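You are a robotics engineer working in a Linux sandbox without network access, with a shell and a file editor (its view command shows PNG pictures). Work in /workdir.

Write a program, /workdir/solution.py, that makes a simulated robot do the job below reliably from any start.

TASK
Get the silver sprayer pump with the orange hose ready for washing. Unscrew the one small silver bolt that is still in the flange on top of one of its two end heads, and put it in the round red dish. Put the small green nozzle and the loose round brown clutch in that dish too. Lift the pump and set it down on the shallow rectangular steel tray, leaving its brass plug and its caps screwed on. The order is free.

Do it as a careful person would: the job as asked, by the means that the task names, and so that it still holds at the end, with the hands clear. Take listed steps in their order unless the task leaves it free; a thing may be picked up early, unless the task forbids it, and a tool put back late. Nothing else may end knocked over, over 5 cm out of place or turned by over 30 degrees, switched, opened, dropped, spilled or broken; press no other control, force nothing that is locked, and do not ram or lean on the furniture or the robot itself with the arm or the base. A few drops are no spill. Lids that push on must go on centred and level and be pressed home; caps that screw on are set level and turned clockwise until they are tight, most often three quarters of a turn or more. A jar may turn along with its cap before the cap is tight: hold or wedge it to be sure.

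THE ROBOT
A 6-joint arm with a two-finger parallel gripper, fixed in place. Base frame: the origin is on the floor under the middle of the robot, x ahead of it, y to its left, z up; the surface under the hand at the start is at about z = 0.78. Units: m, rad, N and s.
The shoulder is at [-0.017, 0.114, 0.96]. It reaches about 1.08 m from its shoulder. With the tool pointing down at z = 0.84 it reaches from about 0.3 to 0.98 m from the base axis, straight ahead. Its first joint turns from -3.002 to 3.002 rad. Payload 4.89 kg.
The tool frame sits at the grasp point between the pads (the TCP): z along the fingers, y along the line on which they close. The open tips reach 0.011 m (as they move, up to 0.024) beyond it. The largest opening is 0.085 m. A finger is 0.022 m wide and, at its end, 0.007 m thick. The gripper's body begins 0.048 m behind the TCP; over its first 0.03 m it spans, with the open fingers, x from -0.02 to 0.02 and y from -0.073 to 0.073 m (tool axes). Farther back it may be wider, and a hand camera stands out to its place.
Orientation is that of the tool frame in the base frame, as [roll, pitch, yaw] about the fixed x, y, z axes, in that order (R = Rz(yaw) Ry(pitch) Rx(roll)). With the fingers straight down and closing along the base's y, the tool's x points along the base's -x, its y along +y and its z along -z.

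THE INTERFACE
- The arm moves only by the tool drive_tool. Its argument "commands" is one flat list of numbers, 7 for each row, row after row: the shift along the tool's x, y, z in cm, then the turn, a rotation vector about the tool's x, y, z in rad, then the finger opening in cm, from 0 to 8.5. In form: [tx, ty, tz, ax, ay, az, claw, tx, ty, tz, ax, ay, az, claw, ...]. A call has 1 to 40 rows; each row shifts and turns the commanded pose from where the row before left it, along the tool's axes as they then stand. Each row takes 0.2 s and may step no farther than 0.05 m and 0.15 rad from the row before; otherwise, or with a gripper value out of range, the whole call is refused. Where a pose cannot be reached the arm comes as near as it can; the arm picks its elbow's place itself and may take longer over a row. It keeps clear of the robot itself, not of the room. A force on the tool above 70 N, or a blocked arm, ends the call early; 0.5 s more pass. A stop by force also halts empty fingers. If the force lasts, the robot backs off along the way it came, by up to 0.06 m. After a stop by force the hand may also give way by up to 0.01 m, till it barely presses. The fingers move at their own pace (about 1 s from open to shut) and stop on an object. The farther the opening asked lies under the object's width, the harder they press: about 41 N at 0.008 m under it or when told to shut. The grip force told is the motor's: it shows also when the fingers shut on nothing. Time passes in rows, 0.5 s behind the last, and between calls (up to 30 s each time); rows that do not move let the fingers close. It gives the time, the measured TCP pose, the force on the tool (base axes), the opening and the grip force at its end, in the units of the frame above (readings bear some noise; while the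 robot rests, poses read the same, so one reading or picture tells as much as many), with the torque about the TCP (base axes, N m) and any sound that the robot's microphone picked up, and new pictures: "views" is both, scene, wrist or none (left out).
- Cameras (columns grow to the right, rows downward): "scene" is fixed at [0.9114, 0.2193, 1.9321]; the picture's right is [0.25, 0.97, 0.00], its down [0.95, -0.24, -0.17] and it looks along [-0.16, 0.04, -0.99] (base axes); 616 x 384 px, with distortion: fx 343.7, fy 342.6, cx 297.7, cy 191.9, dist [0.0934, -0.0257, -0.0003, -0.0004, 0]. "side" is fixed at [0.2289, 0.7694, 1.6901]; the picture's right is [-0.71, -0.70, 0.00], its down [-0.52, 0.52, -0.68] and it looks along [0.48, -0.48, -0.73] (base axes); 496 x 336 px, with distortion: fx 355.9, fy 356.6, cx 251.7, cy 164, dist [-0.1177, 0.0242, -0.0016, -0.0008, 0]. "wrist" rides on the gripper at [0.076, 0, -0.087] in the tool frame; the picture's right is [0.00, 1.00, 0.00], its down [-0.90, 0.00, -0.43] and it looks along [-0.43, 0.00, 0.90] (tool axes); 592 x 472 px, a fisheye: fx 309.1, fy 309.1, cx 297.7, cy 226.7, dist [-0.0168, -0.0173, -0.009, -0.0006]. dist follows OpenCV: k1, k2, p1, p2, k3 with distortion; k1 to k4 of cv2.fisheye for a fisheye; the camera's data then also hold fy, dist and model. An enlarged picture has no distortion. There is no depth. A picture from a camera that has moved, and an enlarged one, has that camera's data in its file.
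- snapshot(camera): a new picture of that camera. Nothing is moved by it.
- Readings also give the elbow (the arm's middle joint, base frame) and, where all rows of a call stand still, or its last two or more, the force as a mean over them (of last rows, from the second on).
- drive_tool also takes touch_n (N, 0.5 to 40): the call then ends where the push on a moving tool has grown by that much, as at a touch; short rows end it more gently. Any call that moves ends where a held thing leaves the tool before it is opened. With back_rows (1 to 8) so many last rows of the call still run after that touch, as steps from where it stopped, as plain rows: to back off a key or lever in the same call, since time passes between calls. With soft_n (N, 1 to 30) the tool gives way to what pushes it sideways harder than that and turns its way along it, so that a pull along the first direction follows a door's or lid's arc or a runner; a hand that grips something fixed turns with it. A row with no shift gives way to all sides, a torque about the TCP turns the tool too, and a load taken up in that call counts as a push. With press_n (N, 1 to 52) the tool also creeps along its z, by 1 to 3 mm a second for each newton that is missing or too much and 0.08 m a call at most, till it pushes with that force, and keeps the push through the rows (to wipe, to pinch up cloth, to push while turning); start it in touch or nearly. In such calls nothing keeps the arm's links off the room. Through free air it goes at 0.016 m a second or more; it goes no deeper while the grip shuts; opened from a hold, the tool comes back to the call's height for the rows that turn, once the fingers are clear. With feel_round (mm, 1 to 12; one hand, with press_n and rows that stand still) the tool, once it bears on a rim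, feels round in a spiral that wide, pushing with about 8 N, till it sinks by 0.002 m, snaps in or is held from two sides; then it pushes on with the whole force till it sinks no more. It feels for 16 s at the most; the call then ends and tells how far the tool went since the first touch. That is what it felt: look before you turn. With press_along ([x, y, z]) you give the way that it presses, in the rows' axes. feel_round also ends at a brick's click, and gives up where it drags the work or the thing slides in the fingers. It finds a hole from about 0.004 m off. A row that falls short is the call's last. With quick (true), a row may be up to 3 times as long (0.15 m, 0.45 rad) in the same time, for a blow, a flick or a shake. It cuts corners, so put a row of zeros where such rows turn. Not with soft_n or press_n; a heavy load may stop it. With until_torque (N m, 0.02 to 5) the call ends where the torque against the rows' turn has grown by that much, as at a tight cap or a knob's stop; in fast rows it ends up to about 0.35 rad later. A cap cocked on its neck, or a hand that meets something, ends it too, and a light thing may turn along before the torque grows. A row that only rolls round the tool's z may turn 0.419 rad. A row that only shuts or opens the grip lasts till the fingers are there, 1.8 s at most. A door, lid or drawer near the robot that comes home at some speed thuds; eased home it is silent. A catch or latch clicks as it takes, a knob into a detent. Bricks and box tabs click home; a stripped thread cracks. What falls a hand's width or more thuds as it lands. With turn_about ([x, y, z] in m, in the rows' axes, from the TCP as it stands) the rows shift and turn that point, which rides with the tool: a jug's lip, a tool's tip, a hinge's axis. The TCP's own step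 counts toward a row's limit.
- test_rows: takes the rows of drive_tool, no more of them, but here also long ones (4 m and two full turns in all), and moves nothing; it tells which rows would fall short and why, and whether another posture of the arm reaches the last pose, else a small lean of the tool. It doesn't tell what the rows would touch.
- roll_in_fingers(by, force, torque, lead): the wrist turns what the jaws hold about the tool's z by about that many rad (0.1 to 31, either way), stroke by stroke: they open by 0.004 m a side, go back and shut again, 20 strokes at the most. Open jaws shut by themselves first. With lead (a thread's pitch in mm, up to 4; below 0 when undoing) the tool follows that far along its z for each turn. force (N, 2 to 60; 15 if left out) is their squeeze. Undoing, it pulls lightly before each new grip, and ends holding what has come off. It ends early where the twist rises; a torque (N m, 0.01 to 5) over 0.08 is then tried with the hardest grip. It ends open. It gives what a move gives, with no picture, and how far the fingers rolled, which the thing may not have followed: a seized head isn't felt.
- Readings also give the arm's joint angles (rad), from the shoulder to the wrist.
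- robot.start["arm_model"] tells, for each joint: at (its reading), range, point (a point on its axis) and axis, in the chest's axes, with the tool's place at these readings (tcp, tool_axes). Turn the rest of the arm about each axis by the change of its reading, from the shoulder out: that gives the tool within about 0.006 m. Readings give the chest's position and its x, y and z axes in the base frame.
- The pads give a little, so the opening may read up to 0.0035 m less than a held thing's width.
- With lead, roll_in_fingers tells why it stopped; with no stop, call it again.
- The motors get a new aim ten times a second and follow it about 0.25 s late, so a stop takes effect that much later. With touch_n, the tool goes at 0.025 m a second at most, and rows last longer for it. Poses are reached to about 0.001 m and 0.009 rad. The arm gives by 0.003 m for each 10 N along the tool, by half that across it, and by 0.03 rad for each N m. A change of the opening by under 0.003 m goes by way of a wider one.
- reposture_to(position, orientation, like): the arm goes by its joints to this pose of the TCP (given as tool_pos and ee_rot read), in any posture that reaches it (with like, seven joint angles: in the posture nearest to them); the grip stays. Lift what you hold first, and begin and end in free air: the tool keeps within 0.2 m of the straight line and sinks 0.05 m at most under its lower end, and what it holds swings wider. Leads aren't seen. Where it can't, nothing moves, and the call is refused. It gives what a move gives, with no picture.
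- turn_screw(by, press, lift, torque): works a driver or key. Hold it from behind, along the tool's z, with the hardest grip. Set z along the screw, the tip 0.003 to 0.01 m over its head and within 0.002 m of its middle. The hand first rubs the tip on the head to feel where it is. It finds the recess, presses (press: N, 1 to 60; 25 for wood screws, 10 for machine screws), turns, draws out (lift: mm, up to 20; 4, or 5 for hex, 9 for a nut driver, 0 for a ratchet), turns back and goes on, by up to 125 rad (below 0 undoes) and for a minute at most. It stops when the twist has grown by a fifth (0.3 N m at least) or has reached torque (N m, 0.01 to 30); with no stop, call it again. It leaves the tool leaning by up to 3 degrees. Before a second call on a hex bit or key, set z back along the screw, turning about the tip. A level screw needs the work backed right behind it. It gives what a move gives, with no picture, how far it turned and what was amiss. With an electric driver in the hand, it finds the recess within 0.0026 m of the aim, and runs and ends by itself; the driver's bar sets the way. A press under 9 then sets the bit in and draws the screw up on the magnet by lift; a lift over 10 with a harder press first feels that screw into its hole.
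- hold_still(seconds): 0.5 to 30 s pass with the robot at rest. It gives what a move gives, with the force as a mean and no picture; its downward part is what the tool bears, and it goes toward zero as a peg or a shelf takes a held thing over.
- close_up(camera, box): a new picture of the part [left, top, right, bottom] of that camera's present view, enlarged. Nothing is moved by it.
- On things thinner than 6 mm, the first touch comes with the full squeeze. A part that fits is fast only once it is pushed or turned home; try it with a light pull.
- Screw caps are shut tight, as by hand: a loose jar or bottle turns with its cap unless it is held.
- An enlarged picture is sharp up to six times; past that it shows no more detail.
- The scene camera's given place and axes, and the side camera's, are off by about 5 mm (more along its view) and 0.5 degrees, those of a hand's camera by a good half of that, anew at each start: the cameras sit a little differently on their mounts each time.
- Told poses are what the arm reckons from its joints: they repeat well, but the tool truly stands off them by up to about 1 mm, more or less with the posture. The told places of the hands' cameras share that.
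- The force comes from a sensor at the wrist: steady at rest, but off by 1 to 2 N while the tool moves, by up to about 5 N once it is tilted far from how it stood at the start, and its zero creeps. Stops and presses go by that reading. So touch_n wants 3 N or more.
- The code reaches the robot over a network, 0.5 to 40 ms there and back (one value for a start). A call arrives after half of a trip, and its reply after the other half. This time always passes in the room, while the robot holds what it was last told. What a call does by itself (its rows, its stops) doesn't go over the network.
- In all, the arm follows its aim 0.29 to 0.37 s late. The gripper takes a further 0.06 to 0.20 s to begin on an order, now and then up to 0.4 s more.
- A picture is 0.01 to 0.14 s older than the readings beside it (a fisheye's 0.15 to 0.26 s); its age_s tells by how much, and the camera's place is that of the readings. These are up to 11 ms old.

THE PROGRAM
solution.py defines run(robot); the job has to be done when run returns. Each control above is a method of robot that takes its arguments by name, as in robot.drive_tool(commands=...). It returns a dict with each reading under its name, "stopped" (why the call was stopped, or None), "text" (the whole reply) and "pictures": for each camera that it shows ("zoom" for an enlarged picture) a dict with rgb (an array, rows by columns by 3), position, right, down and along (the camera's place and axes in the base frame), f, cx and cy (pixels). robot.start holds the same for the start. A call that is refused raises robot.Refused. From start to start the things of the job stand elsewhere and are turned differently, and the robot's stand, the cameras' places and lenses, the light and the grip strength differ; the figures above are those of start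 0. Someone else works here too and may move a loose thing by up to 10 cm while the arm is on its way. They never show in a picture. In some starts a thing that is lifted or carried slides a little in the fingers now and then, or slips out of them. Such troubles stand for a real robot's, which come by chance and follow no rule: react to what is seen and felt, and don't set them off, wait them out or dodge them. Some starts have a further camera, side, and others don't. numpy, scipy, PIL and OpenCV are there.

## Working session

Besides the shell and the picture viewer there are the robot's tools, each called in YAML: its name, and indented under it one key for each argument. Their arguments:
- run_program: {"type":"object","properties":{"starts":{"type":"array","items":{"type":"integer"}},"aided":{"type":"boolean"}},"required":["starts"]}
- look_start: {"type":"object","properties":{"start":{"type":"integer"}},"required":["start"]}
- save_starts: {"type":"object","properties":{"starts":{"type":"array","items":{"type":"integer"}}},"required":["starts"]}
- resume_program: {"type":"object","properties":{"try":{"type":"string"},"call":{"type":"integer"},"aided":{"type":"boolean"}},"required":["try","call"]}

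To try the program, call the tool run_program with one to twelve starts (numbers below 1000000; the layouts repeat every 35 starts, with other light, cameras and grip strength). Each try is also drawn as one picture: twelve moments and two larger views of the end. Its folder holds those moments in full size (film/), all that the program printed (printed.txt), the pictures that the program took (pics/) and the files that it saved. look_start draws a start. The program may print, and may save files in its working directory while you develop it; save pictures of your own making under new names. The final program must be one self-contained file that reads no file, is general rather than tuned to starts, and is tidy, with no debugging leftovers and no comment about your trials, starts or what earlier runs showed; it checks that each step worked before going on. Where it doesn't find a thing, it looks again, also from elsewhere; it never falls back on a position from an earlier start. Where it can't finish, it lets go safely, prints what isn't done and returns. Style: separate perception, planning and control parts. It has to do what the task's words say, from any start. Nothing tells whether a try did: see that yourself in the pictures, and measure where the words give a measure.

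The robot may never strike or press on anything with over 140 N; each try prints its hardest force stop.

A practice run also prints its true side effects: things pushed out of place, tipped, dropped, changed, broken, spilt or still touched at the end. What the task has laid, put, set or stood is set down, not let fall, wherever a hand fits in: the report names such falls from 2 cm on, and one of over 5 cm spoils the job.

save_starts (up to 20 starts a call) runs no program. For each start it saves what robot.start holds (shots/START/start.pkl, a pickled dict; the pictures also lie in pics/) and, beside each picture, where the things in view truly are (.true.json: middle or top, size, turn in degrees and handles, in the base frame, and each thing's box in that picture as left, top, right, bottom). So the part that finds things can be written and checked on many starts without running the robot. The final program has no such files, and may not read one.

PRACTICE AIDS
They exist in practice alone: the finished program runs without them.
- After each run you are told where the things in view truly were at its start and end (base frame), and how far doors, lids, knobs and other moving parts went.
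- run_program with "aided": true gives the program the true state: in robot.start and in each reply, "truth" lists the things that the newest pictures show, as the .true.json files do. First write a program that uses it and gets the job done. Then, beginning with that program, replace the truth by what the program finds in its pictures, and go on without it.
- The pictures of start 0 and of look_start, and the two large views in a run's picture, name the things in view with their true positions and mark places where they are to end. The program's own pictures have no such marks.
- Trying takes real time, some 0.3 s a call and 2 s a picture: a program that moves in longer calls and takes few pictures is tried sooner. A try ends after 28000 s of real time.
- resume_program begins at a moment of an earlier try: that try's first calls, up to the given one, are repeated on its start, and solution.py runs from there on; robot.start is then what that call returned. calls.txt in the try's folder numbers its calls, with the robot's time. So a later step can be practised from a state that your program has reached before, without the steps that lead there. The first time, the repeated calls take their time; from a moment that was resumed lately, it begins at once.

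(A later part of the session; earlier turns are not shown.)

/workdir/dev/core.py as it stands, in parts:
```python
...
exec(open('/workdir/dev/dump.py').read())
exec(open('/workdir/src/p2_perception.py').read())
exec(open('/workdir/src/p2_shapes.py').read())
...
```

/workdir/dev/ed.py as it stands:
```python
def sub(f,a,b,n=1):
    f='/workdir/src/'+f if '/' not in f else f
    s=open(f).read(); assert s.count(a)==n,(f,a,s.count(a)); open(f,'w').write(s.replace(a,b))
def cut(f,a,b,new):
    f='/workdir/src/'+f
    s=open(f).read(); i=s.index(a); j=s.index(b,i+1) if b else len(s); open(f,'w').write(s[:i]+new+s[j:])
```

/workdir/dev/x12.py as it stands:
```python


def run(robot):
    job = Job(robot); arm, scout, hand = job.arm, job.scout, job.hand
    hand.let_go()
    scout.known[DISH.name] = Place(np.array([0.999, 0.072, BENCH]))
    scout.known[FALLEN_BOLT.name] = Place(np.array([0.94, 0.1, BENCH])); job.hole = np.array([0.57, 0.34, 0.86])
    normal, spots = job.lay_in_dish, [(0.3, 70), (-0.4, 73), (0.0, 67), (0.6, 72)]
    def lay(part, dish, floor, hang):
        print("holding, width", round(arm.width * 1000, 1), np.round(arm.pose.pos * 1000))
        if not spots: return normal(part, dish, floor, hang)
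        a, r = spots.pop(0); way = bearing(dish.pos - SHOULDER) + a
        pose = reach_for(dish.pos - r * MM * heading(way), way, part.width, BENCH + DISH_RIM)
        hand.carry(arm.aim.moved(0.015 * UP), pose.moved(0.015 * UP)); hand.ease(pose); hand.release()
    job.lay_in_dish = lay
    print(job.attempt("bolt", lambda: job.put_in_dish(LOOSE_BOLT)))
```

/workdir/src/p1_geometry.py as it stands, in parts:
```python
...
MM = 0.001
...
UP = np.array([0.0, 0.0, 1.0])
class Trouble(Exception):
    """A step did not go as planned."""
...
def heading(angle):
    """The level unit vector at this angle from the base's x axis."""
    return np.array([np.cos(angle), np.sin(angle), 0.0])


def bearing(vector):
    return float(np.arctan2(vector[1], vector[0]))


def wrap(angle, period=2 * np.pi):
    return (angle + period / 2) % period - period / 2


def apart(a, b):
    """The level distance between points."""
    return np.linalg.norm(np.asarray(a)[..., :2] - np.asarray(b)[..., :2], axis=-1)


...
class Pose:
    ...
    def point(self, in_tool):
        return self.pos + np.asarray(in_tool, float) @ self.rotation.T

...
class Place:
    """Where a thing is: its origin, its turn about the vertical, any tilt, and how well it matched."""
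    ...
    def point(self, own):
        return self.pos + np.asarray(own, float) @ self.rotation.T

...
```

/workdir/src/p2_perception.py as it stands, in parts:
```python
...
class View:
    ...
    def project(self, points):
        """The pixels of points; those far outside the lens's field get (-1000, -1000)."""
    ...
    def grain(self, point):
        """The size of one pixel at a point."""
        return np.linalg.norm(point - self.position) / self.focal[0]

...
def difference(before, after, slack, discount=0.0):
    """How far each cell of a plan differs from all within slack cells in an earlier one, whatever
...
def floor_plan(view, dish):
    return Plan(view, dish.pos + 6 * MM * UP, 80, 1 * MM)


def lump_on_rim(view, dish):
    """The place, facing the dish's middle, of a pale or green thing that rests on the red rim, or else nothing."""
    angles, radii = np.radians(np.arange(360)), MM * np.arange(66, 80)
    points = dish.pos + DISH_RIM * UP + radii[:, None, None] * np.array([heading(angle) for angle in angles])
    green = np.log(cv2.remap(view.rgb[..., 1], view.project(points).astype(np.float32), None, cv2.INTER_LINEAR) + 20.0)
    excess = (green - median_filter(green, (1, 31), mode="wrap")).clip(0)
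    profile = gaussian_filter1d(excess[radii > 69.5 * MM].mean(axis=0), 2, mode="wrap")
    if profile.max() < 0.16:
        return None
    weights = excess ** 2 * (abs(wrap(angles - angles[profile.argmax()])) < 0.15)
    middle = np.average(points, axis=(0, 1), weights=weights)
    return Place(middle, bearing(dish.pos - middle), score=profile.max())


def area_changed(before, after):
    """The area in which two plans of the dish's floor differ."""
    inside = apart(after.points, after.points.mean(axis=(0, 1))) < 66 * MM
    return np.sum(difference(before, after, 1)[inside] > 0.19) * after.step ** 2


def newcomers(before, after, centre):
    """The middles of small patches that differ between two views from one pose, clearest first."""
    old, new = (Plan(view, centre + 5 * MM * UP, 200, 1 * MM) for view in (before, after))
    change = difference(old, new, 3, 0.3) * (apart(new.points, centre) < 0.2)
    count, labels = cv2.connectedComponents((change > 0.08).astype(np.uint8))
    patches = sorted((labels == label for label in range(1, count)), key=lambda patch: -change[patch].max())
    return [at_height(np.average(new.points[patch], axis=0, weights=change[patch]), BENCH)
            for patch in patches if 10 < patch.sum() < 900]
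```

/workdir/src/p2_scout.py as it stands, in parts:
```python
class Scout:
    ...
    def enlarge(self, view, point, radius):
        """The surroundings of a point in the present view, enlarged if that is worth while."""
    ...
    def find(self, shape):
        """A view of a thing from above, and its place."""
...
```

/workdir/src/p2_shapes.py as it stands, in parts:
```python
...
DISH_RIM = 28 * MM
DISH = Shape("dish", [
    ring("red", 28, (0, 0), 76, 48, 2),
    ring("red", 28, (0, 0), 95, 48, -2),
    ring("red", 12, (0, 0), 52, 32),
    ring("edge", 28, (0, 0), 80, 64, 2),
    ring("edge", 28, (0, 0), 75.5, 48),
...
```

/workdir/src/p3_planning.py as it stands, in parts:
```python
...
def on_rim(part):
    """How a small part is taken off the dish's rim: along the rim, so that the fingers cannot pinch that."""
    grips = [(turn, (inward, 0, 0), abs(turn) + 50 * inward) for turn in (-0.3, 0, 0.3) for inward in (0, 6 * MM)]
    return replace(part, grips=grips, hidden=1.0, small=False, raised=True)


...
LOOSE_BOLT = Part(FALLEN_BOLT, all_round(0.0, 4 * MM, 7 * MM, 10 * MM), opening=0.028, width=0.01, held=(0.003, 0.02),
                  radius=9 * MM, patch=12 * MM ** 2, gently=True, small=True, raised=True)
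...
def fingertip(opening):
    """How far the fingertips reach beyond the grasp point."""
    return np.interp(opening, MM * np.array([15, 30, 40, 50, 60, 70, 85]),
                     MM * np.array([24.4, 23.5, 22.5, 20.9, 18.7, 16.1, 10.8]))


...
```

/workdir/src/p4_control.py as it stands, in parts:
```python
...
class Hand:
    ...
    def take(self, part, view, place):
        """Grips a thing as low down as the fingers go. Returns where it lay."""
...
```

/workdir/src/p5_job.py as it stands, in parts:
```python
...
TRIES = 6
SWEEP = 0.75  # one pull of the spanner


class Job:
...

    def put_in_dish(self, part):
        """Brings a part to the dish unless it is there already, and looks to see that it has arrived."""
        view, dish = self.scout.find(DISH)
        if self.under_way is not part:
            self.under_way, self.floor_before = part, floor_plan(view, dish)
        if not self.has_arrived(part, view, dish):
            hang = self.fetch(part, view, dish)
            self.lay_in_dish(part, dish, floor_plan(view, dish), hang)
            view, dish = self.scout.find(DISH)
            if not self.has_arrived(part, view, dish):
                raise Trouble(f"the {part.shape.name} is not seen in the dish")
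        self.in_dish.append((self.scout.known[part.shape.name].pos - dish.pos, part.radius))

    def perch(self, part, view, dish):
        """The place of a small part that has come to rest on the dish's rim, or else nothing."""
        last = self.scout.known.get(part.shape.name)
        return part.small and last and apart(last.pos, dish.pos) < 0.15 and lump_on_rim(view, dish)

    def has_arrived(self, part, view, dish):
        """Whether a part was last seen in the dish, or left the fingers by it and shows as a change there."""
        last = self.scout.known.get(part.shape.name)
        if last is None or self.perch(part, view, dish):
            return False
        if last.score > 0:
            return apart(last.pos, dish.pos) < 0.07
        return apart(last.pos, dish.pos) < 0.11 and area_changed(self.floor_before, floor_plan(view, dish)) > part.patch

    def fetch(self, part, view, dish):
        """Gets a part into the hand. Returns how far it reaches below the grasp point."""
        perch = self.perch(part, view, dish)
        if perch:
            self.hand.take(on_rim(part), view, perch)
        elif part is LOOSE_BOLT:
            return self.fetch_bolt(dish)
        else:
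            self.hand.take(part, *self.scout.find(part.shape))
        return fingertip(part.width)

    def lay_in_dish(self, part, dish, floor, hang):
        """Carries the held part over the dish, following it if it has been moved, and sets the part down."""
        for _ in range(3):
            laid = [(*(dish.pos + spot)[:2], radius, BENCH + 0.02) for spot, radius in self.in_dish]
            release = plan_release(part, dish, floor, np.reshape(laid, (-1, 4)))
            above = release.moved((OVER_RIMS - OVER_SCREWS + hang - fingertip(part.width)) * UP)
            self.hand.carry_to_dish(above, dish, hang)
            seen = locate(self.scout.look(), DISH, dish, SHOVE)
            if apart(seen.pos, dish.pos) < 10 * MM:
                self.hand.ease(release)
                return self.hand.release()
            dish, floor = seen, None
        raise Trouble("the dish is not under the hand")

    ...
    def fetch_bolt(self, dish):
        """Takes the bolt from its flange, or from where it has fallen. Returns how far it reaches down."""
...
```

```bash
cd /workdir && cat src/p4_control.py src/p1_geometry.py
```

```text
# ======================================================================================
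# Control
# ======================================================================================

ROW_TIME = 0.2
HOVER = 0.06
FAST, STEADY, SLOW, GENTLE, CREEP = 0.18, 0.09, 0.025, 0.01, 0.004


class Arm:
    """Drives the tool along straight lines and keeps track of the commanded pose."""

    def __init__(self, robot):
        self.robot = robot
        self.reading = robot.start
        self.opening = min(self.width, WIDEST)
        self.take_stock()

    def take_stock(self):
        self.aim, self.aim_axes = self.pose, self.axes

    @property
    def axes(self):
        return Rotation.from_euler("xyz", self.reading["ee_rot"]).as_matrix()

    @property
    def pose(self):
        """The measured pose. The last joint tells which way round the yaw has been reached."""
        joints = self.reading["joint angles"]
        return Pose(np.array(self.reading["tool_pos"]), *angles_of(self.axes @ POINTING_DOWN, joints[0] - joints[-1]))

    @property
    def width(self):
        return self.reading["grip_width"]

    @property
    def force(self):
        return np.array(self.reading["wrist_force"])

    def drive(self, path, **options):
        """Runs through (pose, opening) pairs, one a row. Returns whether a touch ended it."""
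        pivot = options.get("turn_about", (0, 0, 0))
        for first in range(0, len(path), 40):
            commands = []
            for pose, self.opening in path[first:first + 40]:
                back = self.aim_axes.T
                commands += [*(100 * back @ (pose.point(pivot) - self.aim.point(pivot))),
                             *Rotation.from_matrix(back @ pose.rotation).as_rotvec(), 100 * self.opening]
                self.aim, self.aim_axes = pose, pose.rotation
            try:
                self.reading = self.robot.drive_tool(commands=[round(float(c), 7) for c in commands], **options)
            except self.robot.Refused as refusal:
                self.take_stock()
                raise Trouble(f"a move was refused ({refusal})")
            stopped = self.reading["stopped"]
            if not stopped and "press_n" not in options and np.linalg.norm(self.pose.pos - self.aim.pos) > 0.02:
                stopped = "it fell short"
            if stopped or "press_n" in options:
                self.take_stock()
            if stopped and "left the tool" in stopped:
                raise Slipped
            if stopped and "touch_n" in options and "blocked" not in stopped:
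                return True
            if stopped:
                raise Trouble(f"the arm was held up ({stopped})")
        return False

    def move(self, *poses, speed=FAST, spin=0.55, opening=None, settle=0, **options):
        """Goes straight from pose to pose, then rests for some rows. Returns whether a touch ended it."""
        opening = self.opening if opening is None else opening
        path, start = [], self.aim
        for end in map(pulled_in, poses):
            time = max(np.linalg.norm(end.pos - start.pos) / speed,
                       np.linalg.norm([end.yaw - start.yaw, end.lean - start.lean, end.roll - start.roll]) / spin)
            rows = int(np.ceil(time / ROW_TIME - 1e-6))
            path += [(pulled_in(start.toward(end, (row + 1) / rows)), opening) for row in range(rows)]
            start = end
        return self.drive(path + [(start, opening)] * (settle or not path), **options)

    def settle_on(self, pose, within=0.4 * MM):
        """Takes out what is left between the measured pose and this one."""
        pose = pulled_in(pose)
        for _ in range(2):
            twist = Rotation.from_matrix(self.axes.T @ pose.rotation).magnitude()
            if np.linalg.norm(self.pose.pos - pose.pos) > within or twist > 0.012:
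                self.take_stock()
                self.move(pose, speed=SLOW, settle=1)

    def travel(self, pose, opening=None):
        """Goes up, across above everything, and down to a pose."""
        height = max(TRAVEL, min(self.aim.pos[2], pose.pos[2]))
        over = [self.aim.at(max(height, self.aim.pos[2])), pose.at(max(height, pose.pos[2]))]
        near = apart(self.aim.pos, pose.pos) < 0.015 and abs(self.aim.yaw - pose.yaw) < 0.2
        self.move(*([] if near else over), pose, opening=opening, settle=2)
        self.settle_on(pose, within=1.5 * MM)

    def feel(self, pose, force=3.5, speed=GENTLE):
        """Moves toward a pose and stops at a touch. Returns whether there was one."""
        return self.move(pose, speed=speed, touch_n=force)

    def grip(self, opening):
        self.drive([(self.aim, opening)] * 3)


class Hand:
    """Takes things, carries them and lets them go, checking its grip as it does."""

    def __init__(self, arm, scout):
        self.arm, self.scout = arm, scout
        self.part = None
        self.failed_grips = []

    def obstacles(self, part):
        pump = self.scout.known.get(PUMP.name)
        return pump_columns(pump) if pump and part is not WHOLE_PUMP else NOTHING

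    def take(self, part, view, place):
        """Grips a thing as low down as the fingers go. Returns where it lay."""
        arm, name = self.arm, part.shape.name
        dish = self.scout.known.get(DISH.name)
        columns = np.vstack([self.obstacles(part), dish_column(dish) if dish else NOTHING])
        grasp = plan_grasp(part, place, view, columns, self.failed_grips)
        self.failed_grips.append(grasp)
        arm.travel(grasp.moved(HOVER * UP), part.opening)
        seen = self.scout.measure(self.scout.look(), part.shape, place)
        if seen.score < (1 - part.hidden) * part.shape.sure:
            raise Trouble(f"the {name} is no longer where it was")
        if part.raised:
            seen = place
        closing = (fingertip(part.width) - fingertip(part.opening)) * np.cos(grasp.lean)
        ground = place.carrying(grasp, seen, np.pi).moved(-closing * UP)
        arm.move(ground.moved(HOVER * UP), speed=SLOW)
        if not arm.feel(ground.moved(6 * MM * UP), speed=SLOW):
            arm.feel(ground.moved(-4 * MM * UP), speed=1.5 * CREEP)
        if arm.pose.pos[2] > ground.pos[2] + part.leeway:
            if part.small and len(self.failed_grips) > 1:
                self.drag(name, *plan_drag(part, place, view, columns))
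            raise Trouble(f"the fingers met something beside the {name}")
        arm.move(ground.at(arm.pose.pos[2] + closing + 0.3 * MM), speed=GENTLE, settle=1)
        self.close_on(part)
        return seen

    def take_pump(self, view, pump):
        """Grips the crank case square on, in the corner between the gear case and the cylinders, where
        the fingers get deepest and nearest to the centre of weight. Returns where the pump stood."""
        arm, level = self.arm, Place(pump.pos, pump.angle)
        grasp = plan_grasp(WHOLE_PUMP, level, view, NOTHING)
        arm.travel(level.carrying(grasp.moved(HOVER * UP), pump), WIDEST)
        seen = fit_in_space([self.scout.look()], PUMP, pump, 2 * MM, 0.015, 0.8 * MM)
        if seen.score < TILTED_PUMP.sure:
            raise Trouble("the pump is no longer where it was")
        grasp, (ahead, _, up) = level.carrying(grasp, seen), seen.rotation.T
        arm.move(grasp.moved(HOVER * up), speed=SLOW)
        if arm.feel(grasp.moved(6 * MM * up), force=6, speed=SLOW):
            raise Trouble("the fingers do not get round the pump")
        arm.feel(arm.aim.moved(-10 * MM * ahead), force=3, speed=CREEP)
        arm.move(arm.aim.moved(0.5 * MM * ahead), settle=1)
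        arm.feel(arm.aim.moved(-14 * MM * up), speed=1.5 * CREEP)
        arm.move(arm.aim.moved(2.6 * MM * up), settle=1)
        self.close_on(WHOLE_PUMP)
        return seen

    def topple(self, part, view, place):
        """Pushes a thing that stands on its edge over with the shut fingers."""
        beside = plan_grasp(part, place, view, self.obstacles(part))
        self.arm.travel(beside.moved(HOVER * UP), 0.0)
        if not self.arm.feel(beside, speed=SLOW):
            self.arm.feel(beside.moved(-1.1 * place.own(beside.pos)[1] * place.rotation[:, 1]), speed=SLOW)

    def drag(self, name, onto, shift):
        """Draws a small thing that lies too close to others into the open, under the shut fingertips."""
        arm = self.arm
        arm.move(arm.aim.moved(0.03 * UP), speed=STEADY)
        arm.travel(onto.moved(0.03 * UP), 0.0)
        if arm.feel(onto):
            arm.move(arm.aim.moved(shift), speed=GENTLE, press_n=3)
        self.scout.known[name] = Place(arm.pose.pos).at(BENCH)

    def close_on(self, part):
        self.arm.grip(0.0)
        if not part.fits(self.arm.width):
            raise Trouble(f"the fingers have missed the {part.shape.name}")
        self.part, self.failed_grips = part, []
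        self.relax()

    def relax(self):
        """Eases the grip on a small thing, which would be flung if it slipped from a hard squeeze."""
        self.check()
        if self.part.gently:
            self.arm.grip(self.arm.width - 2 * MM)

    @property
    def holding(self):
        return self.part and self.part.fits(self.arm.width) and self.arm.reading["finger_force"] > 1.0

    def check(self):
        if not self.holding:
            raise Slipped

    def carry(self, *poses, speed=STEADY):
        self.arm.move(*poses, speed=speed, settle=2)
        self.check()

    def ease(self, pose, speed=GENTLE):
        """Carries toward a pose and stops at a touch. Returns whether there was one."""
        touched = self.arm.feel(pose, 3 + self.part.weight / 2, speed)
        self.check()
        return touched

    def steer(self, *poses):
        """Carries something so heavy that it would shove aside whatever it met. A single jolt
        may come from the load itself, so only a repeated stop counts."""
        for pose in poses:
            for _ in range(3):
                stopped = self.arm.move(pose, speed=SLOW, spin=0.25, touch_n=10)
                self.check()
                if not stopped:
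                    break
            else:
                raise Trouble(f"the {self.part.shape.name} has met something on its way")
        self.carry()

    def carry_to_dish(self, end, dish, hang):
        start = self.arm.aim
        route = plan_route(start, end, dish, self.part, hang, self.obstacles(self.part), self.scout.bench)
        self.carry(start.at(max(route[0].pos[2], start.pos[2])), *route)

    def release(self):
        """Opens the fingers just enough, notes where the thing is, and draws them out."""
        arm = self.arm
        if self.part:
            self.scout.known[self.part.shape.name] = Place(arm.pose.point((0, 0, 0.02))).at(BENCH)
        self.part = None
        arm.grip(min(max(arm.width + 8 * MM, arm.opening), WIDEST))
        arm.move(arm.aim.moved(0.03 * UP), speed=SLOW)

    def let_go(self):
        """Sets down whatever is still held, and goes up."""
        arm = self.arm
        with suppress(Trouble):
            if self.holding:
                self.ease(arm.aim.at(BENCH), SLOW)
        with suppress(Trouble):
            self.release()
        with suppress(Trouble):
            arm.move(arm.aim.at(max(TRAVEL, arm.aim.pos[2])))
"""Get the sprayer pump ready for washing.

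The loose clutch and the green nozzle go into the red dish, and the pump is set down in the steel tray.
There the bolt is unscrewed from its flange and put in the dish too. A bolt that is too tight for the
fingers is first loosened with the 10 mm spanner, which is then laid back where it was found.

The file has five parts: geometry, perception, planning, control and the job itself.
Units are m, rad, N and s, in the base frame.
"""
from contextlib import suppress
from dataclasses import astuple, dataclass, replace
from functools import cached_property, lru_cache
from itertools import pairwise, takewhile

import cv2
import numpy as np
from scipy.ndimage import gaussian_filter1d, maximum_filter1d, median_filter
from scipy.optimize import differential_evolution, least_squares
from scipy.spatial.transform import Rotation

MM = 0.001
BENCH = 0.78
SHOULDER = np.array([0.06, 0.0, 0.96])  # on the axis of the arm's first joint
UP = np.array([0.0, 0.0, 1.0])


class Trouble(Exception):
    """A step did not go as planned."""


class Slipped(Trouble):
    """The hand has lost its load."""


# ======================================================================================
# Geometry
# ======================================================================================

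def heading(angle):
    """The level unit vector at this angle from the base's x axis."""
    return np.array([np.cos(angle), np.sin(angle), 0.0])


def bearing(vector):
    return float(np.arctan2(vector[1], vector[0]))


def wrap(angle, period=2 * np.pi):
    return (angle + period / 2) % period - period / 2


def apart(a, b):
    """The level distance between points."""
    return np.linalg.norm(np.asarray(a)[..., :2] - np.asarray(b)[..., :2], axis=-1)


def at_height(point, z):
    return np.array([point[0], point[1], z])


def turned(points, angle):
    return np.asarray(points, float) @ Rotation.from_euler("z", angle).as_matrix().T


def attitude(yaw, lean, roll):
    return Rotation.from_euler("ZYX", np.transpose([yaw, -lean, roll])).as_matrix()


def angles_of(matrix, near):
    """The yaw, lean and roll of an attitude, with the yaw counted close to a given one."""
    yaw, pitch, roll = Rotation.from_matrix(matrix).as_euler("ZYX")
    return near + wrap(yaw - near), -pitch, roll


POINTING_DOWN = np.diag([-1.0, 1.0, -1.0])


@dataclass(frozen=True)
class Pose:
    """A pose of the tool. At yaw 0 the camera is on the robot's side and the fingers close
    along y; a positive lean tips the fingers away from the camera's side."""
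    pos: np.ndarray
    yaw: float = 0.0
    lean: float = 0.0
    roll: float = 0.0

    @property
    def rotation(self):
        return attitude(self.yaw, self.lean, self.roll) @ POINTING_DOWN

    def point(self, in_tool):
        return self.pos + np.asarray(in_tool, float) @ self.rotation.T

    def moved(self, shift):
        return replace(self, pos=self.pos + shift)

    def at(self, z):
        return replace(self, pos=at_height(self.pos, z))

    def toward(self, other, part):
        return Pose(*(mine + part * (theirs - mine) for mine, theirs in zip(astuple(self), astuple(other))))

    @staticmethod
    def placing(in_tool, point, yaw, lean=0.0):
        """The pose that brings a point riding with the tool to a point in the room."""
        return Pose(point - Pose(np.zeros(3), yaw, lean).point(in_tool), yaw, lean)


@dataclass(frozen=True)
class Place:
    """Where a thing is: its origin, its turn about the vertical, any tilt, and how well it matched."""
    pos: np.ndarray
    angle: float = 0.0
    lean: float = 0.0
    roll: float = 0.0
    score: float = 0.0

    @property
    def rotation(self):
        return attitude(self.angle, self.lean, self.roll)

    @property
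    def tilt(self):
        return np.hypot(self.lean, self.roll)

    def point(self, own):
        return self.pos + np.asarray(own, float) @ self.rotation.T

    def own(self, point):
        return (np.asarray(point) - self.pos) @ self.rotation

    def at(self, z):
        return replace(self, pos=at_height(self.pos, z))

    def carrying(self, pose, other, period=2 * np.pi):
        """Where a pose that rides with the thing comes to when the thing is at another place."""
        other = replace(other, angle=self.angle + wrap(other.angle - self.angle, period))
        axes = other.rotation @ self.rotation.T @ pose.rotation
        angles = angles_of(axes @ POINTING_DOWN, pose.yaw + other.angle - self.angle)
        return Pose(other.point(self.own(pose.pos)), *angles)

    def carried(self, start, end):
        """Where the thing comes to when the hand takes it from one pose to another."""
        turn = end.rotation @ start.rotation.T
        angles = angles_of(turn @ self.rotation, self.angle + end.yaw - start.yaw)
        return Place(end.pos + turn @ (self.pos - start.pos), *angles)
```

```bash
cd /workdir && cat > /tmp/e.py <<'EOF'
exec(open('/workdir/dev/ed.py').read())
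cut('p2_perception', 'def lump_on_rim(', 'def newcomers(', '''def lump_on_rim(view, dish):
    """The place, facing the dish's middle, of a grey or green thing that rests on the red rim, or else nothing.
    Hue is the cue, because glints on the rim are as bright as such a thing."""
    angles, radii = np.radians(np.arange(360)), MM * np.arange(66, 80)
    points = dish.pos + DISH_RIM * UP + radii[:, None, None] * np.array([heading(angle) for angle in angles])
    smooth = cv2.GaussianBlur(view.rgb, (0, 0), max(0.3, 0.5 * MM / view.grain(dish.pos)))
    shades = np.log(cv2.remap(smooth, view.project(points).astype(np.float32), None, cv2.INTER_LINEAR) + 20.0)
    hue = shades[..., 1] - shades[..., 2]
    excess = (hue - median_filter(hue, (1, 41), mode="wrap")).clip(0)
    profile = gaussian_filter1d(excess[abs(radii - 73.5 * MM) < 4 * MM].mean(axis=0), 2, mode="wrap")
    if profile.max() < 0.085:
        return None
    weights = excess ** 2 * (abs(wrap(angles - angles[profile.argmax()])) < 0.15)
    middle = np.average(points, axis=(0, 1), weights=weights)
    return Place(middle, bearing(dish.pos - middle), score=profile.max())


def area_changed(before, view, dish):
    """The area in which the dish's floor differs from an earlier plan of it, with the two laid together at best."""
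    inside = apart(before.points, before.points.mean(axis=(0, 1))) < 66 * MM
    plans = (floor_plan(view, Place(dish.pos + (x, y, 0))) for x in (-MM, 0, MM) for y in (-MM, 0, MM))
    return min(np.sum(difference(before, after, 1)[inside] > 0.19) for after in plans) * before.step ** 2


''')
cut('p5_job', '    def put_in_dish(', '    def lay_in_dish(', '''    def put_in_dish(self, part):
        """Brings a part to the dish unless it is there already, and looks to see that it has arrived."""
        view, dish, perch = self.look_into_dish(part)
        if self.under_way is not part:
            self.under_way, self.floor_before = part, floor_plan(view, dish)
        if perch or not self.has_arrived(part, view, dish):
            hang = self.fetch(part, view, dish, perch)
            self.lay_in_dish(part, dish, floor_plan(view, dish), hang)
            view, dish, perch = self.look_into_dish(part)
            if perch or not self.has_arrived(part, view, dish):
                raise Trouble(f"the {part.shape.name} is not seen in the dish")
        self.in_dish.append((self.scout.known[part.shape.name].pos - dish.pos, part.radius))

    def look_into_dish(self, part):
        """A view of the dish, its place, and that of a small part if it has come to rest on the rim."""
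        view, dish = self.scout.find(DISH)
        last = self.scout.known.get(part.shape.name)
        if not part.small or last is None or apart(last.pos, dish.pos) > 0.15:
            return view, dish, None
        return view, dish, lump_on_rim(self.scout.enlarge(view, dish.pos + DISH_RIM * UP, 98 * MM), dish)

    def has_arrived(self, part, view, dish):
        """Whether a part was last seen in the dish, or left the fingers by it and shows as a change there.
        The change has to be a plain one unless the fingers were well inside the rim."""
        last = self.scout.known.get(part.shape.name)
        if last is None or last.score > 0:
            return last is not None and apart(last.pos, dish.pos) < 0.07
        least = part.patch if apart(last.pos, dish.pos) < 0.055 else max(part.patch, PLAIN_PATCH)
        return apart(last.pos, dish.pos) < 0.11 and area_changed(self.floor_before, view, dish) > least

    def fetch(self, part, view, dish, perch):
        """Gets a part into the hand. Returns how far it reaches below the grasp point."""
        if perch:
            self.hand.take(on_rim(part), view, perch)
        elif part is LOOSE_BOLT:
            return self.fetch_bolt(dish)
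        else:
            self.hand.take(part, *self.scout.find(part.shape))
        return fingertip(part.width)

''')
sub('p5_job', "SWEEP = 0.75  # one pull of the spanner\n", "SWEEP = 0.75                # one pull of the spanner\nPLAIN_PATCH = 55 * MM ** 2  # more than glints on the screws in the dish can change\n")
EOF
cat dev/ed.py; python3 /tmp/e.py; cat dev/core.py; cat build.sh; ls dev; grep -n "area_changed\|lump_on_rim" dev/*.py | head -20
```

```text
def sub(f,a,b,n=1):
    f='/workdir/src/'+f if '/' not in f else f
    s=open(f).read(); assert s.count(a)==n,(f,a,s.count(a)); open(f,'w').write(s.replace(a,b))
def cut(f,a,b,new):
    f='/workdir/src/'+f
    s=open(f).read(); i=s.index(a); j=s.index(b,i+1) if b else len(s); open(f,'w').write(s[:i]+new+s[j:])
exec(open('/workdir/src/p1_geometry.py').read())
exec(open('/workdir/dev/dump.py').read())
exec(open('/workdir/src/p2_perception.py').read())
exec(open('/workdir/src/p2_shapes.py').read())
def grid(view,place,z,rx,ry,res,step=10):
    xs=np.arange(rx[0],rx[1],res);ys=np.arange(ry[1],ry[0],-res)
    X,Y=np.meshgrid(xs,ys); P=place.point(np.stack([X*MM,Y*MM,0*X],-1).reshape(-1,3)); P[:,2]=z
    uv=view.project(P).reshape(*X.shape,2).astype(np.float32)
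    im=cv2.remap(view.rgb[...,::-1].copy(),uv,None,cv2.INTER_CUBIC)
    if step:
        o=im.copy()
        for g in np.arange(np.ceil(rx[0]/step),rx[1]/step):
            x=int(round((g*step-rx[0])/res)); cv2.line(o,(x,0),(x,len(ys)),(0,255,255) if g%5==0 else (255,200,0),1); cv2.putText(im,'%d'%round(g*step),(x-10,26),0,0.35,(0,255,255),1)
        for g in np.arange(np.ceil(ry[0]/step),ry[1]/step):
            y=int(round((ry[1]-g*step)/res)); cv2.line(o,(0,y),(len(xs),y),(0,255,255) if g%5==0 else (255,200,0),1); cv2.putText(im,'%d'%round(g*step),(0,y+4),0,0.35,(0,255,255),1)
        im=cv2.addWeighted(im,0.78,o,0.22,0)
    return im
def overlay(view,shape,place,scale=1,im=None):
    im=cv2.resize(view.rgb[...,::-1],None,fx=scale,fy=scale,interpolation=cv2.INTER_CUBIC) if im is None else im
    for s in shape.strokes:
        P=at_height(place.pos,0)+turned(s.points,place.angle); P[:,2]+=place.pos[2]
        for u in (view.project(P)+0.5)*scale-0.5: cv2.circle(im,(int(round(u[0]*8)),int(round(u[1]*8))),8,(0,255,0) if s.layer=='edge' else (255,0,255) if s.weight>0 else (255,128,0),-1,cv2.LINE_AA,3)
    return im
def C(pic,n): return np.array(pic['truth'][n]['centre'])
def pump_true(d):
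    dy=round((C(d['hover'],'sprayer pump')[1]-0.525)/0.05)*0.05
    return Place(np.array([0.805,0.5305+dy,BENCH]),0.14)
def calibrated():
    X=pickle.load(open('/workdir/dev/cal.pkl','rb')); D=data(); out={}
    for (s,d),q in zip(D.items(),X):
        R=lambda k:Rotation.from_euler('xyz',d[k.split('_')[0]]['tool'][1]).as_matrix()
        V={k:View(d[k],R(k)@(q[3:6]+[0,0,-2.2])*MM,R(k)@q[6:9]*0.001,View(d[k.split('_')[0]]).balance) for k in d}
        out[s]=(V,Place(pump_true(d).pos+np.array([q[0],q[1],0])*MM,0.14),d)
    return out
def tune(shape,cases,step=0.5*MM,n=6,dzs=(-4,-2,-1,0,1,2,4),blur=1*MM):
    for si,st in enumerate(shape.strokes):
        best=[]
        c=st.points.mean(0); rad=apart(st.points,c).max(); m=int(rad/step)+n+4
        for dz in dzs:
            tot=0;per=[]
            for v,P in cases:
                cen=P.point(c+[0,0,dz*MM]); pl=Plan(v,cen,m,step,blur)
                g=np.stack(np.meshgrid(np.arange(-n,n+1),np.arange(-n,n+1),0,indexing='ij'),-1)[:,:,0]*step
                pts=turned((st.points-c)[:,None,None]+g,P.angle)/step+m
                dirs=np.rint((st.across+P.angle)/np.pi*DIRECTIONS).astype(int)%DIRECTIONS
                sc=np.mean([cv2.remap(pl.layer(int(k) if st.layer=='edge' else st.layer),p[...,1].astype(np.float32),p[...,0].astype(np.float32),1) for p,k in zip(pts,dirs)],0)
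                tot=tot+sc*np.sign(st.weight)
                per.append(sc[n,n])
            tot/=len(cases); i,j=np.unravel_index(np.argmax(tot-0.002*np.hypot(g[...,0],g[...,1])/MM),tot.shape)
            best.append((tot[i,j],dz,(i-n)*step/MM,(j-n)*step/MM))
            if dz==0: now=np.array(per)
        print(si,st.layer,np.round(c*1000),'now %.2f'%now.mean(),'best %.2f dz %g du %.1f dv %.1f'%max(best))
def load(run,n):
    import pickle
    d=pickle.load(open('/workdir/runs/%s/views.pkl'%run,'rb'))[n]
    p=dict(d['picture']); p['rgb']=cv2.imread('/workdir/runs/%s/V%03d.jpg'%(run,n))[...,::-1]
    v=View(p,d['shift'],d['twist'],d['balance']); v.d=d
    return v
#!/bin/bash
# build.sh [dev] [extra]
cd /workdir
cat src/p1_geometry.py src/p2_perception.py src/p2_shapes.py src/p2_scout.py src/p3_planning.py src/p4_control.py src/p5_job.py > solution.py
[ -n "$2" ] && cat $2 >> solution.py
[ "$1" = dev ] && cat dev/trace.py >> solution.py
python3 -m py_compile solution.py && python3 -m pyflakes solution.py 2>/dev/null; true
ba.py
ba2.py
base.py
bs.py
cal.pkl
collect.py
core.py
dishes.py
dishes2.py
dump.py
e1.py
e10.py
e11.py
e12.py
e13.py
e14.py
e15.py
e16.py
e2.py
e3.py
e4.py
e5.py
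e6.py
e7.py
e8.py
e9.py
ed.py
list.py
m.py
mont.py
ortho.py
pf.sh
pl.sh
slips.py
t1.py
t10.py
t11.py
t12.py
t13.py
t14.py
t15.py
t16.py
t17.py
t18.py
t19.py
t2.py
t20.py
t21.py
t22.py
t3.py
t30.py
t31.py
t32.py
t33.py
t34.py
t35.py
t36.py
t4.py
t5.py
t6.py
t7.py
t8.py
t9.py
trace.py
x1.py
x10.py
x11.py
x12.py
x2.py
x3.py
x4.py
x5.py
x6.py
x7.py
x8.py
x9.py
dev/t32.py:3:s=open('/workdir/src/p2_perception.py').read(); s=s[s.index('def lump_on_rim'):s.index('def area_changed')]
dev/t32.py:8:d=locate(z,DISH,Place(np.array([0.999,0.072,BENCH])),8*MM); print(lump_on_rim(v,d))
dev/t32.py:13:        w=load(run,int(n)-1); p=Place(np.array([float(x),float(y),780])*MM); l=lump_on_rim(w,p)
dev/t35.py:9:    A=[area_changed(before,floor_plan(v,Place(b[1].pos+MM*np.array([x,y,0])))) for x in (0,-1,1) for y in (0,-1,1)]
dev/trace.py:32:for _n in "lump_on_rim newcomers locate fit_in_space candidates fit_mount area_changed plan_grasp plan_release".split(): _wrap(None, _n)
dev/x1.py:34:        d2, f2 = scout.dish(); area_changed(floor, f2)Traceback (most recent call last):
  File "/tmp/e.py", line 2, in <module>
    cut('p2_perception', 'def lump_on_rim(', 'def newcomers(', '''def lump_on_rim(view, dish):
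    ~~~^^^^^^^^^^^^^^^^^^^^^^^^^^^^^^^^^^^^^^^^^^^^^^^^^^^^^^^^^^^^^^^^^^^^^^^^^^^^^^^^^^^^^^^
        """The place, facing the dish's middle, of a grey or green thing that rests on the red rim, or else nothing.
        ^^^^^^^^^^^^^^^^^^^^^^^^^^^^^^^^^^^^^^^^^^^^^^^^^^^^^^^^^^^^^^^^^^^^^^^^^^^^^^^^^^^^^^^^^^^^^^^^^^^^^^^^^^^^
    ...<21 lines>...
    
    
    ''')
    ^^^^
  File "<string>", line 6, in cut
FileNotFoundError: [Errno 2] No such file or directory: '/workdir/src/p2_perception'
```

```bash
cd /workdir && sed -i "s/'p2_perception'/'p2_perception.py'/; s/'p5_job'/'p5_job.py'/" /tmp/e.py && python3 /tmp/e.py && ./build.sh dev dev/x12.py && awk 'length>120{print FILENAME": "FNR}' src/*.py; cat dev/trace.py | head -60; cat dev/t35.py dev/t36.py
```

```text
# ---- dev trace ----
import pickle, time, traceback
np.set_printoptions(precision=1, suppress=True, linewidth=220)
_LOG = open("log.txt", "w"); _DEPTH = [0]; _ARM = []; _VIEWS = []
def _f(x):
    if isinstance(x, Place): return "P(%.1f %.1f %.1f a%.1f%s s%.2f)" % (*(x.pos * 1000), np.degrees(x.angle), " l%.1f r%.1f" % (np.degrees(x.lean), np.degrees(x.roll)) if x.tilt else "", x.score)
    if isinstance(x, Pose): return "T(%.1f %.1f %.1f y%.1f l%.1f)" % (*(x.pos * 1000), np.degrees(x.yaw), np.degrees(x.lean))
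    if isinstance(x, Shape): return x.name
    if isinstance(x, Part): return x.shape.name
    if isinstance(x, View): return "V%s" % getattr(x, "n", "")
    if isinstance(x, (tuple, list)): return "[" + " ".join(_f(y) for y in x[:6]) + "]"
    if isinstance(x, (float, np.floating)): return "%.4g" % x
    if isinstance(x, np.ndarray): return str(x * 1000) if x.size < 7 else "arr"
    if isinstance(x, (int, str, bool, np.bool_)) or x is None: return str(x)
    return ""
def _log(*a):
    _LOG.write("%6.1f %s%s\n" % (_ARM[0].reading["t"] if _ARM else 0, " " * _DEPTH[0], " ".join(map(str, a)))); _LOG.flush()
def _wrap(owner, name, enter=False):
    fn = getattr(owner, name) if owner else globals()[name]
    def w(*a, **k):
        if enter: _log(">", name, *map(_f, a))
        _DEPTH[0] += 1; t = time.process_time()
        try: r = fn(*a, **k)
        except Exception as e:
            _DEPTH[0] -= 1; _log("!", name, repr(e)[:200]); raise
        _DEPTH[0] -= 1
        if not enter or r is not None: _log(name, *([] if enter else map(_f, a)), "->", _f(r), "(%.1fs)" % (time.process_time() - t) if time.process_time() - t > 2 and not enter else "")
        return r
    setattr(owner, name, w) if owner else globals().__setitem__(name, w)
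for _n in "lump_on_rim newcomers locate fit_in_space candidates fit_mount area_changed plan_grasp plan_release".split(): _wrap(None, _n)
for _n in "find find_fallen memorise study_flanges size_up_pump".split(): _wrap(Scout, _n, True)
for _n in [n for n in vars(Job) if not n.startswith("_") and n not in ("attempt", "has_arrived")]: _wrap(Job, _n, True)
for _n in "take take_pump release let_go".split(): _wrap(Hand, _n, True)
_hv = Scout.hand_view
def _hand_view(self, picture):
    v = _hv(self, picture); v.n = len(_VIEWS)
    _VIEWS.append(dict(picture={k: x for k, x in picture.items() if k != "rgb"}, shift=self.arm.axes @ self.mount[:3], twist=self.arm.axes @ self.mount[3:], balance=self.balance, pose=(self.arm.pose.pos, self.arm.pose.yaw, self.arm.pose.lean), t=self.arm.reading["t"], width=self.arm.width))
    cv2.imwrite("V%03d.jpg" % v.n, v.rgb[..., ::-1], [cv2.IMWRITE_JPEG_QUALITY, 97]); pickle.dump(_VIEWS, open("views.pkl", "wb"))
    return v
Scout.hand_view = _hand_view
_LAST = {}
def _truth(things):
    T = {t["name"]: t for t in things}; out = {}
    if "sprayer pump" in T and "clutch drum" in T:
        p = T["sprayer pump"]; c = np.array(p["centre"]); x = c - T["clutch drum"]["pivot"]; y = np.subtract(*p["handles"][::-1]); y /= np.linalg.norm(y)
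        x = x - (x @ y) * y; x /= np.linalg.norm(x); R = np.column_stack([x, y, np.cross(x, y)])
        out["pump"] = _f(Place(c + R @ (MM * np.array([35.3, 0.5, -45])), *angles_of(R, 0))) + " tilt %s" % p.get("tilt")
    for n in ("steel parts tray", "10 mm spanner"):
        if n in T: out[n] = "%s yaw %s tilt %s" % (T[n]["centre"], T[n].get("yaw"), T[n].get("tilt"))
    for n, v in out.items():
        if _LAST.get(n) != v: _log("TRUE", n, v); _LAST[n] = v
class _Robot:
    def __init__(self, robot):
        self.r, self.Refused, self.n = robot, robot.Refused, 0
        self.start = dict(robot.start)
        self.start["pictures"] = dict(self.start.get("pictures") or {})
        for c in ("wrist", "scene"):
            if c not in self.start["pictures"]: self.start["pictures"].update(robot.snapshot(camera=c)["pictures"])
import json,re,glob
exec(open('/workdir/dev/core.py').read())
def views(run):
    L=open('/workdir/runs/%s/log.txt'%run).read()
    cut=L.find('> put_in_dish  bolt'); 
    return [(int(m.group(1))-1,Place(np.array([float(m.group(2)),float(m.group(3)),780])*MM)) for m in re.finditer(r'locate V(\d+) dish P\([^)]*\) 0.008 0.3 -> P\(([-\d.]+) ([-\d.]+)',L) if m.start()>cut]
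def both(run,a,b):
    before=floor_plan(load(run,a[0]),a[1]); v=load(run,b[0])
    A=[area_changed(before,floor_plan(v,Place(b[1].pos+MM*np.array([x,y,0])))) for x in (0,-1,1) for y in (0,-1,1)]
    return round(A[0]*1e6),round(min(A)*1e6)
pos,neg=[],[]
for run in sorted(glob.glob('/workdir/runs/041_*')+glob.glob('/workdir/runs/05[036]_*')):
    run=run.split('/')[-1]; V=views(run)
    if len(V)<2: continue
    if run not in ('056_start120','050_start89'): pos.append((both(run,V[0],V[-1]),run[4:])); V=V[:-1]
    neg+=[(both(run,V[0],b),run[4:],b[0]) for b in V[1:]]
print(sorted(pos,key=lambda r:r[0][1])[:8]); print(len(neg),sorted(neg,reverse=True)[:8])
exec(open('/workdir/dev/t35.py').read().split('pos,neg=')[0])
cols=[]
for run,n in (('053_start93',74),('050_start90',85),('050_start89',76),('041_start70',84),('041_start71',None),('053_start98',None)):
    V=views(run); b=V[-1] if n is None else [v for v in V if v[0]==n][0]
    p,q=floor_plan(load(run,V[0][0]),V[0][1]),floor_plan(load(run,b[0]),b[1]); d=difference(p,q,1)
    ims=[p.rgb[...,::-1],q.rgb[...,::-1],np.dstack([d*600,d*600,np.where(d>0.19,0,d*600)])]
    cols.append(cv2.resize(np.vstack(ims).clip(0,255).astype(np.uint8),None,fx=1.5,fy=1.5,interpolation=cv2.INTER_CUBIC))
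cv2.imwrite('/workdir/v/b.png',np.hstack(cols))
```

resume_program:
  try: "055_start120"
  call: 275

```text
start 120: the program ran to its end; ended at 696 s after 26 calls; force stops 0; side effects: none; picture: runs/057_start120/film.png
truly, at the start (base frame, m): green nozzle middle [0.644, 0.41, 0.784], turned -158.0 degrees; red tank lid middle [0.999, 0.072, 0.794], turned 130.0 degrees; sprayer pump middle [0.77, 0.525, 0.825], turned -82.0 degrees; steel parts tray middle [0.45, 0.28, 0.791], turned -90.0 degrees; loose clutch middle [0.646, 0.37, 0.785], turned -90.0 degrees; small screwdriver middle [0.595, 0.099, 0.786], turned 162.0 degrees; 4.5 mm T-handle hex key middle [0.666, 0.018, 0.785], turned -80.0 degrees; long T-spanner middle [0.702, 0.036, 0.796], turned 16.0 degrees; blue rag middle [0.72, 0.117, 0.793]; 3 mm T-handle hex key middle [0.714, 0.002, 0.787], turned -117.0 degrees; 4 mm T-handle hex key middle [0.794, 0.041, 0.785], turned -86.0 degrees; steel pin middle [0.8, 0.084, 0.789], turned -172.0 degrees; 3 mm T-handle hex key middle [0.822, 0.02, 0.787], turned -98.0 degrees; green screwdriver middle [0.755, -0.264, 0.941], turned -58.0 degrees; yellow screwdriver middle [0.888, -0.19, 0.943], turned -59.0 degrees; cleaning brush middle [0.806, -0.245, 0.94], turned 122.0 degrees
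truly, at the end (base frame, m): green nozzle middle [0.965, 0.1, 0.788], turned 144.0 degrees; red tank lid middle [0.999, 0.072, 0.794], turned 130.0 degrees; sprayer pump middle [0.451, 0.281, 0.827], turned 0.0 degrees; steel parts tray middle [0.451, 0.28, 0.791], turned -90.0 degrees; loose clutch middle [0.997, 0.07, 0.797], turned -83.0 degrees; head bolt middle [0.961, 0.066, 0.789], turned 13.0 degrees; long socket screw middle [0.964, 0.084, 0.788], turned 48.0 degrees; thick rusty nut middle [0.999, 0.072, 0.787], turned 130.0 degrees; valve seat middle [1.004, 0.09, 0.789], turned 130.0 degrees; 20 mm hexagon screw middle [0.982, 0.039, 0.788], turned 23.0 degrees; 14 mm hexagon screw middle [0.993, 0.033, 0.788], turned 173.0 degrees; long M6 bolt middle [0.983, 0.111, 0.788], turned 119.0 degrees; plunger seal middle [0.964, 0.04, 0.787], turned 130.0 degrees; long socket screw middle [1.013, 0.045, 0.788], turned 8.0 degrees; head bolt middle [1.009, 0.116, 0.789], turned 86.0 degrees; head bolt middle [1.037, 0.053, 0.789], turned 113.0 degrees
holding, width 19.1 [935. 103. 833.]
True
```

```bash
cd /workdir && cat runs/057_start120/log.txt | cut -c1-200; ls runs/057_start120
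```

```text
 663.6 > let_go 
 663.6  > release 
 663.6   . #1 rows 3  -> [ 976.3   72.8 1000. ] F[-0.8  0.9 -0.2] Mz -0.01 w24.1 g0 
 665.2   . #2 rows 7  -> [ 973.1   73.  1030. ] F[-0.5  0.7 -0.5] Mz -0.02 w24.1 g0 
 667.4  . #3 rows 1  -> [ 973.    72.9 1029.8] F[-0.3  0.5 -0.6] Mz -0.02 w24.1 g0 
 668.3 > put_in_dish  bolt
 668.3  > look_into_dish  bolt
 668.3   > find  dish
 668.3    . #4 rows 3  -> [ 976.7   70.6 1000.2] F[-0.6  0.5  0.3] Mz -0.01 w24.1 g0 
 669.6    locate V0 dish P(999.0 72.0 780.0 a0.0 s0.00) 0.13 -> P(999.6 70.4 780.0 a0.0 s0.69) 
 669.6    locate V1 dish P(999.6 70.4 780.0 a0.0 s0.69) 0.008 0.3 -> P(1000.6 70.4 780.0 a0.0 s0.66) 
 669.6   find -> [V0 P(1000.6 70.4 780.0 a0.0 s0.66)] 
 669.6   lump_on_rim V2 P(1000.6 70.4 780.0 a0.0 s0.66) -> P(934.3 103.3 808.0 a-26.4 s0.17) 
 669.6  look_into_dish -> [V0 P(1000.6 70.4 780.0 a0.0 s0.66) P(934.3 103.3 808.0 a-26.4 s0.17)] 
 669.6  > fetch  bolt V0 P(1000.6 70.4 780.0 a0.0 s0.66) P(934.3 103.3 808.0 a-26.4 s0.17)
 669.6   > take  bolt V0 P(934.3 103.3 808.0 a-26.4 s0.17)
 669.6    plan_grasp bolt P(934.3 103.3 808.0 a-26.4 s0.17) V0 [[1000.6   70.4   81.   808. ]] [] -> T(934.3 103.3 832.4 y-26.4 l0.0) 
 669.6    . #8 rows 12  -> [934.3 103.5 892.6] F[-0.4  0.3 -0.2] Mz 0.01 w28.1 g0 
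 673.0    locate V4 bolt P(934.3 103.3 808.0 a-26.4 s0.17) 0.008 0.3 -> P(932.8 107.3 808.0 a-26.4 s0.36) 
 673.0    . #11 rows 1  -> [935.1 103.1 891.8] F[-0.3  0.6  0.3] Mz -0.02 w28.1 g0 
 674.1    . #12 rows 11 touch -> [934.4 103.4 837.4] F[-0.6  0.5  0.4] Mz 0.00 w28.1 g0 
 677.0    . #13 rows 9 touch -> [934.6 103.6 831.7] F[-0.1  0.4  1. ] Mz -0.01 w28.1 g0 stopped in row 9: the force on the tool changed by as much as was asked; the commanded pos
 679.4    . #14 rows 2  -> [934.8 103.2 832.7] F[-0.4  0.2 -0.3] Mz -0.02 w28.1 g0 
 680.5    . #15 rows 3  -> [934.8 103.3 832.7] F[-0.3  0.1 -0.3] Mz -0.02 w19.1 g40 
 682.2    . #16 rows 3  -> [934.8 103.3 832.7] F[-0.5  0.1 -0.2] Mz -0.01 w19.1 g5 
 684.2   take -> P(934.3 103.3 808.0 a-26.4 s0.17) 
 684.2  fetch -> 0.0244 
 684.2  . #17 rows 11  -> [936.3  44.9 847.3] F[-0.3  0.6 -0.2] Mz -0.01 w19.1 g5 
 687.1  . #18 rows 8 touch -> [936.4  44.8 832.5] F[-0.6 -0.2  0.2] Mz 0.00 w19.1 g5 
 689.5  > release 
 689.5   . #19 rows 3  -> [936.4  44.8 832.6] F[-0.6  0.2  0. ] Mz 0.01 w27.5 g0 
 691.2   . #20 rows 6  -> [936.3  44.8 862.4] F[-0.4  0.5 -0.7] Mz -0.01 w27.5 g0 
 693.1  > look_into_dish  bolt
 693.1   > find  dish
 693.1    . #21 rows 10  -> [978.9  68.6 999.5] F[-0.8  0.2 -0.3] Mz 0.00 w27.5 g0 
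 695.8    locate V5 dish P(1000.6 70.4 780.0 a0.0 s0.66) 0.13 -> P(1000.6 69.4 780.0 a0.0 s0.70) 
 695.8    locate V6 dish P(1000.6 69.4 780.0 a0.0 s0.70) 0.008 0.3 -> P(1000.6 70.2 780.0 a0.0 s0.70) 
 695.8   find -> [V5 P(1000.6 70.2 780.0 a0.0 s0.70)] 
 695.8   lump_on_rim V7 P(1000.6 70.2 780.0 a0.0 s0.70) -> None 
 695.8  look_into_dish -> [V5 P(1000.6 70.2 780.0 a0.0 s0.70) None] 
 695.8  area_changed  V5 P(1000.6 70.2 780.0 a0.0 s0.70) -> 0.000207 
V000.jpg
V001.jpg
V002.jpg
V003.jpg
V004.jpg
V005.jpg
V006.jpg
V007.jpg
calls.txt
film
film.png
log.txt
pics
printed.txt
solution.py
views.pkl
```

```bash
cd /workdir && python3 -c "
import cv2,numpy as np
a=[cv2.resize(cv2.imread('runs/057_start120/V%03d.jpg'%n),(560,560)) for n in (2,7)]
cv2.imwrite('v/a.png',np.hstack(a))"
```

```text
(no output)
```

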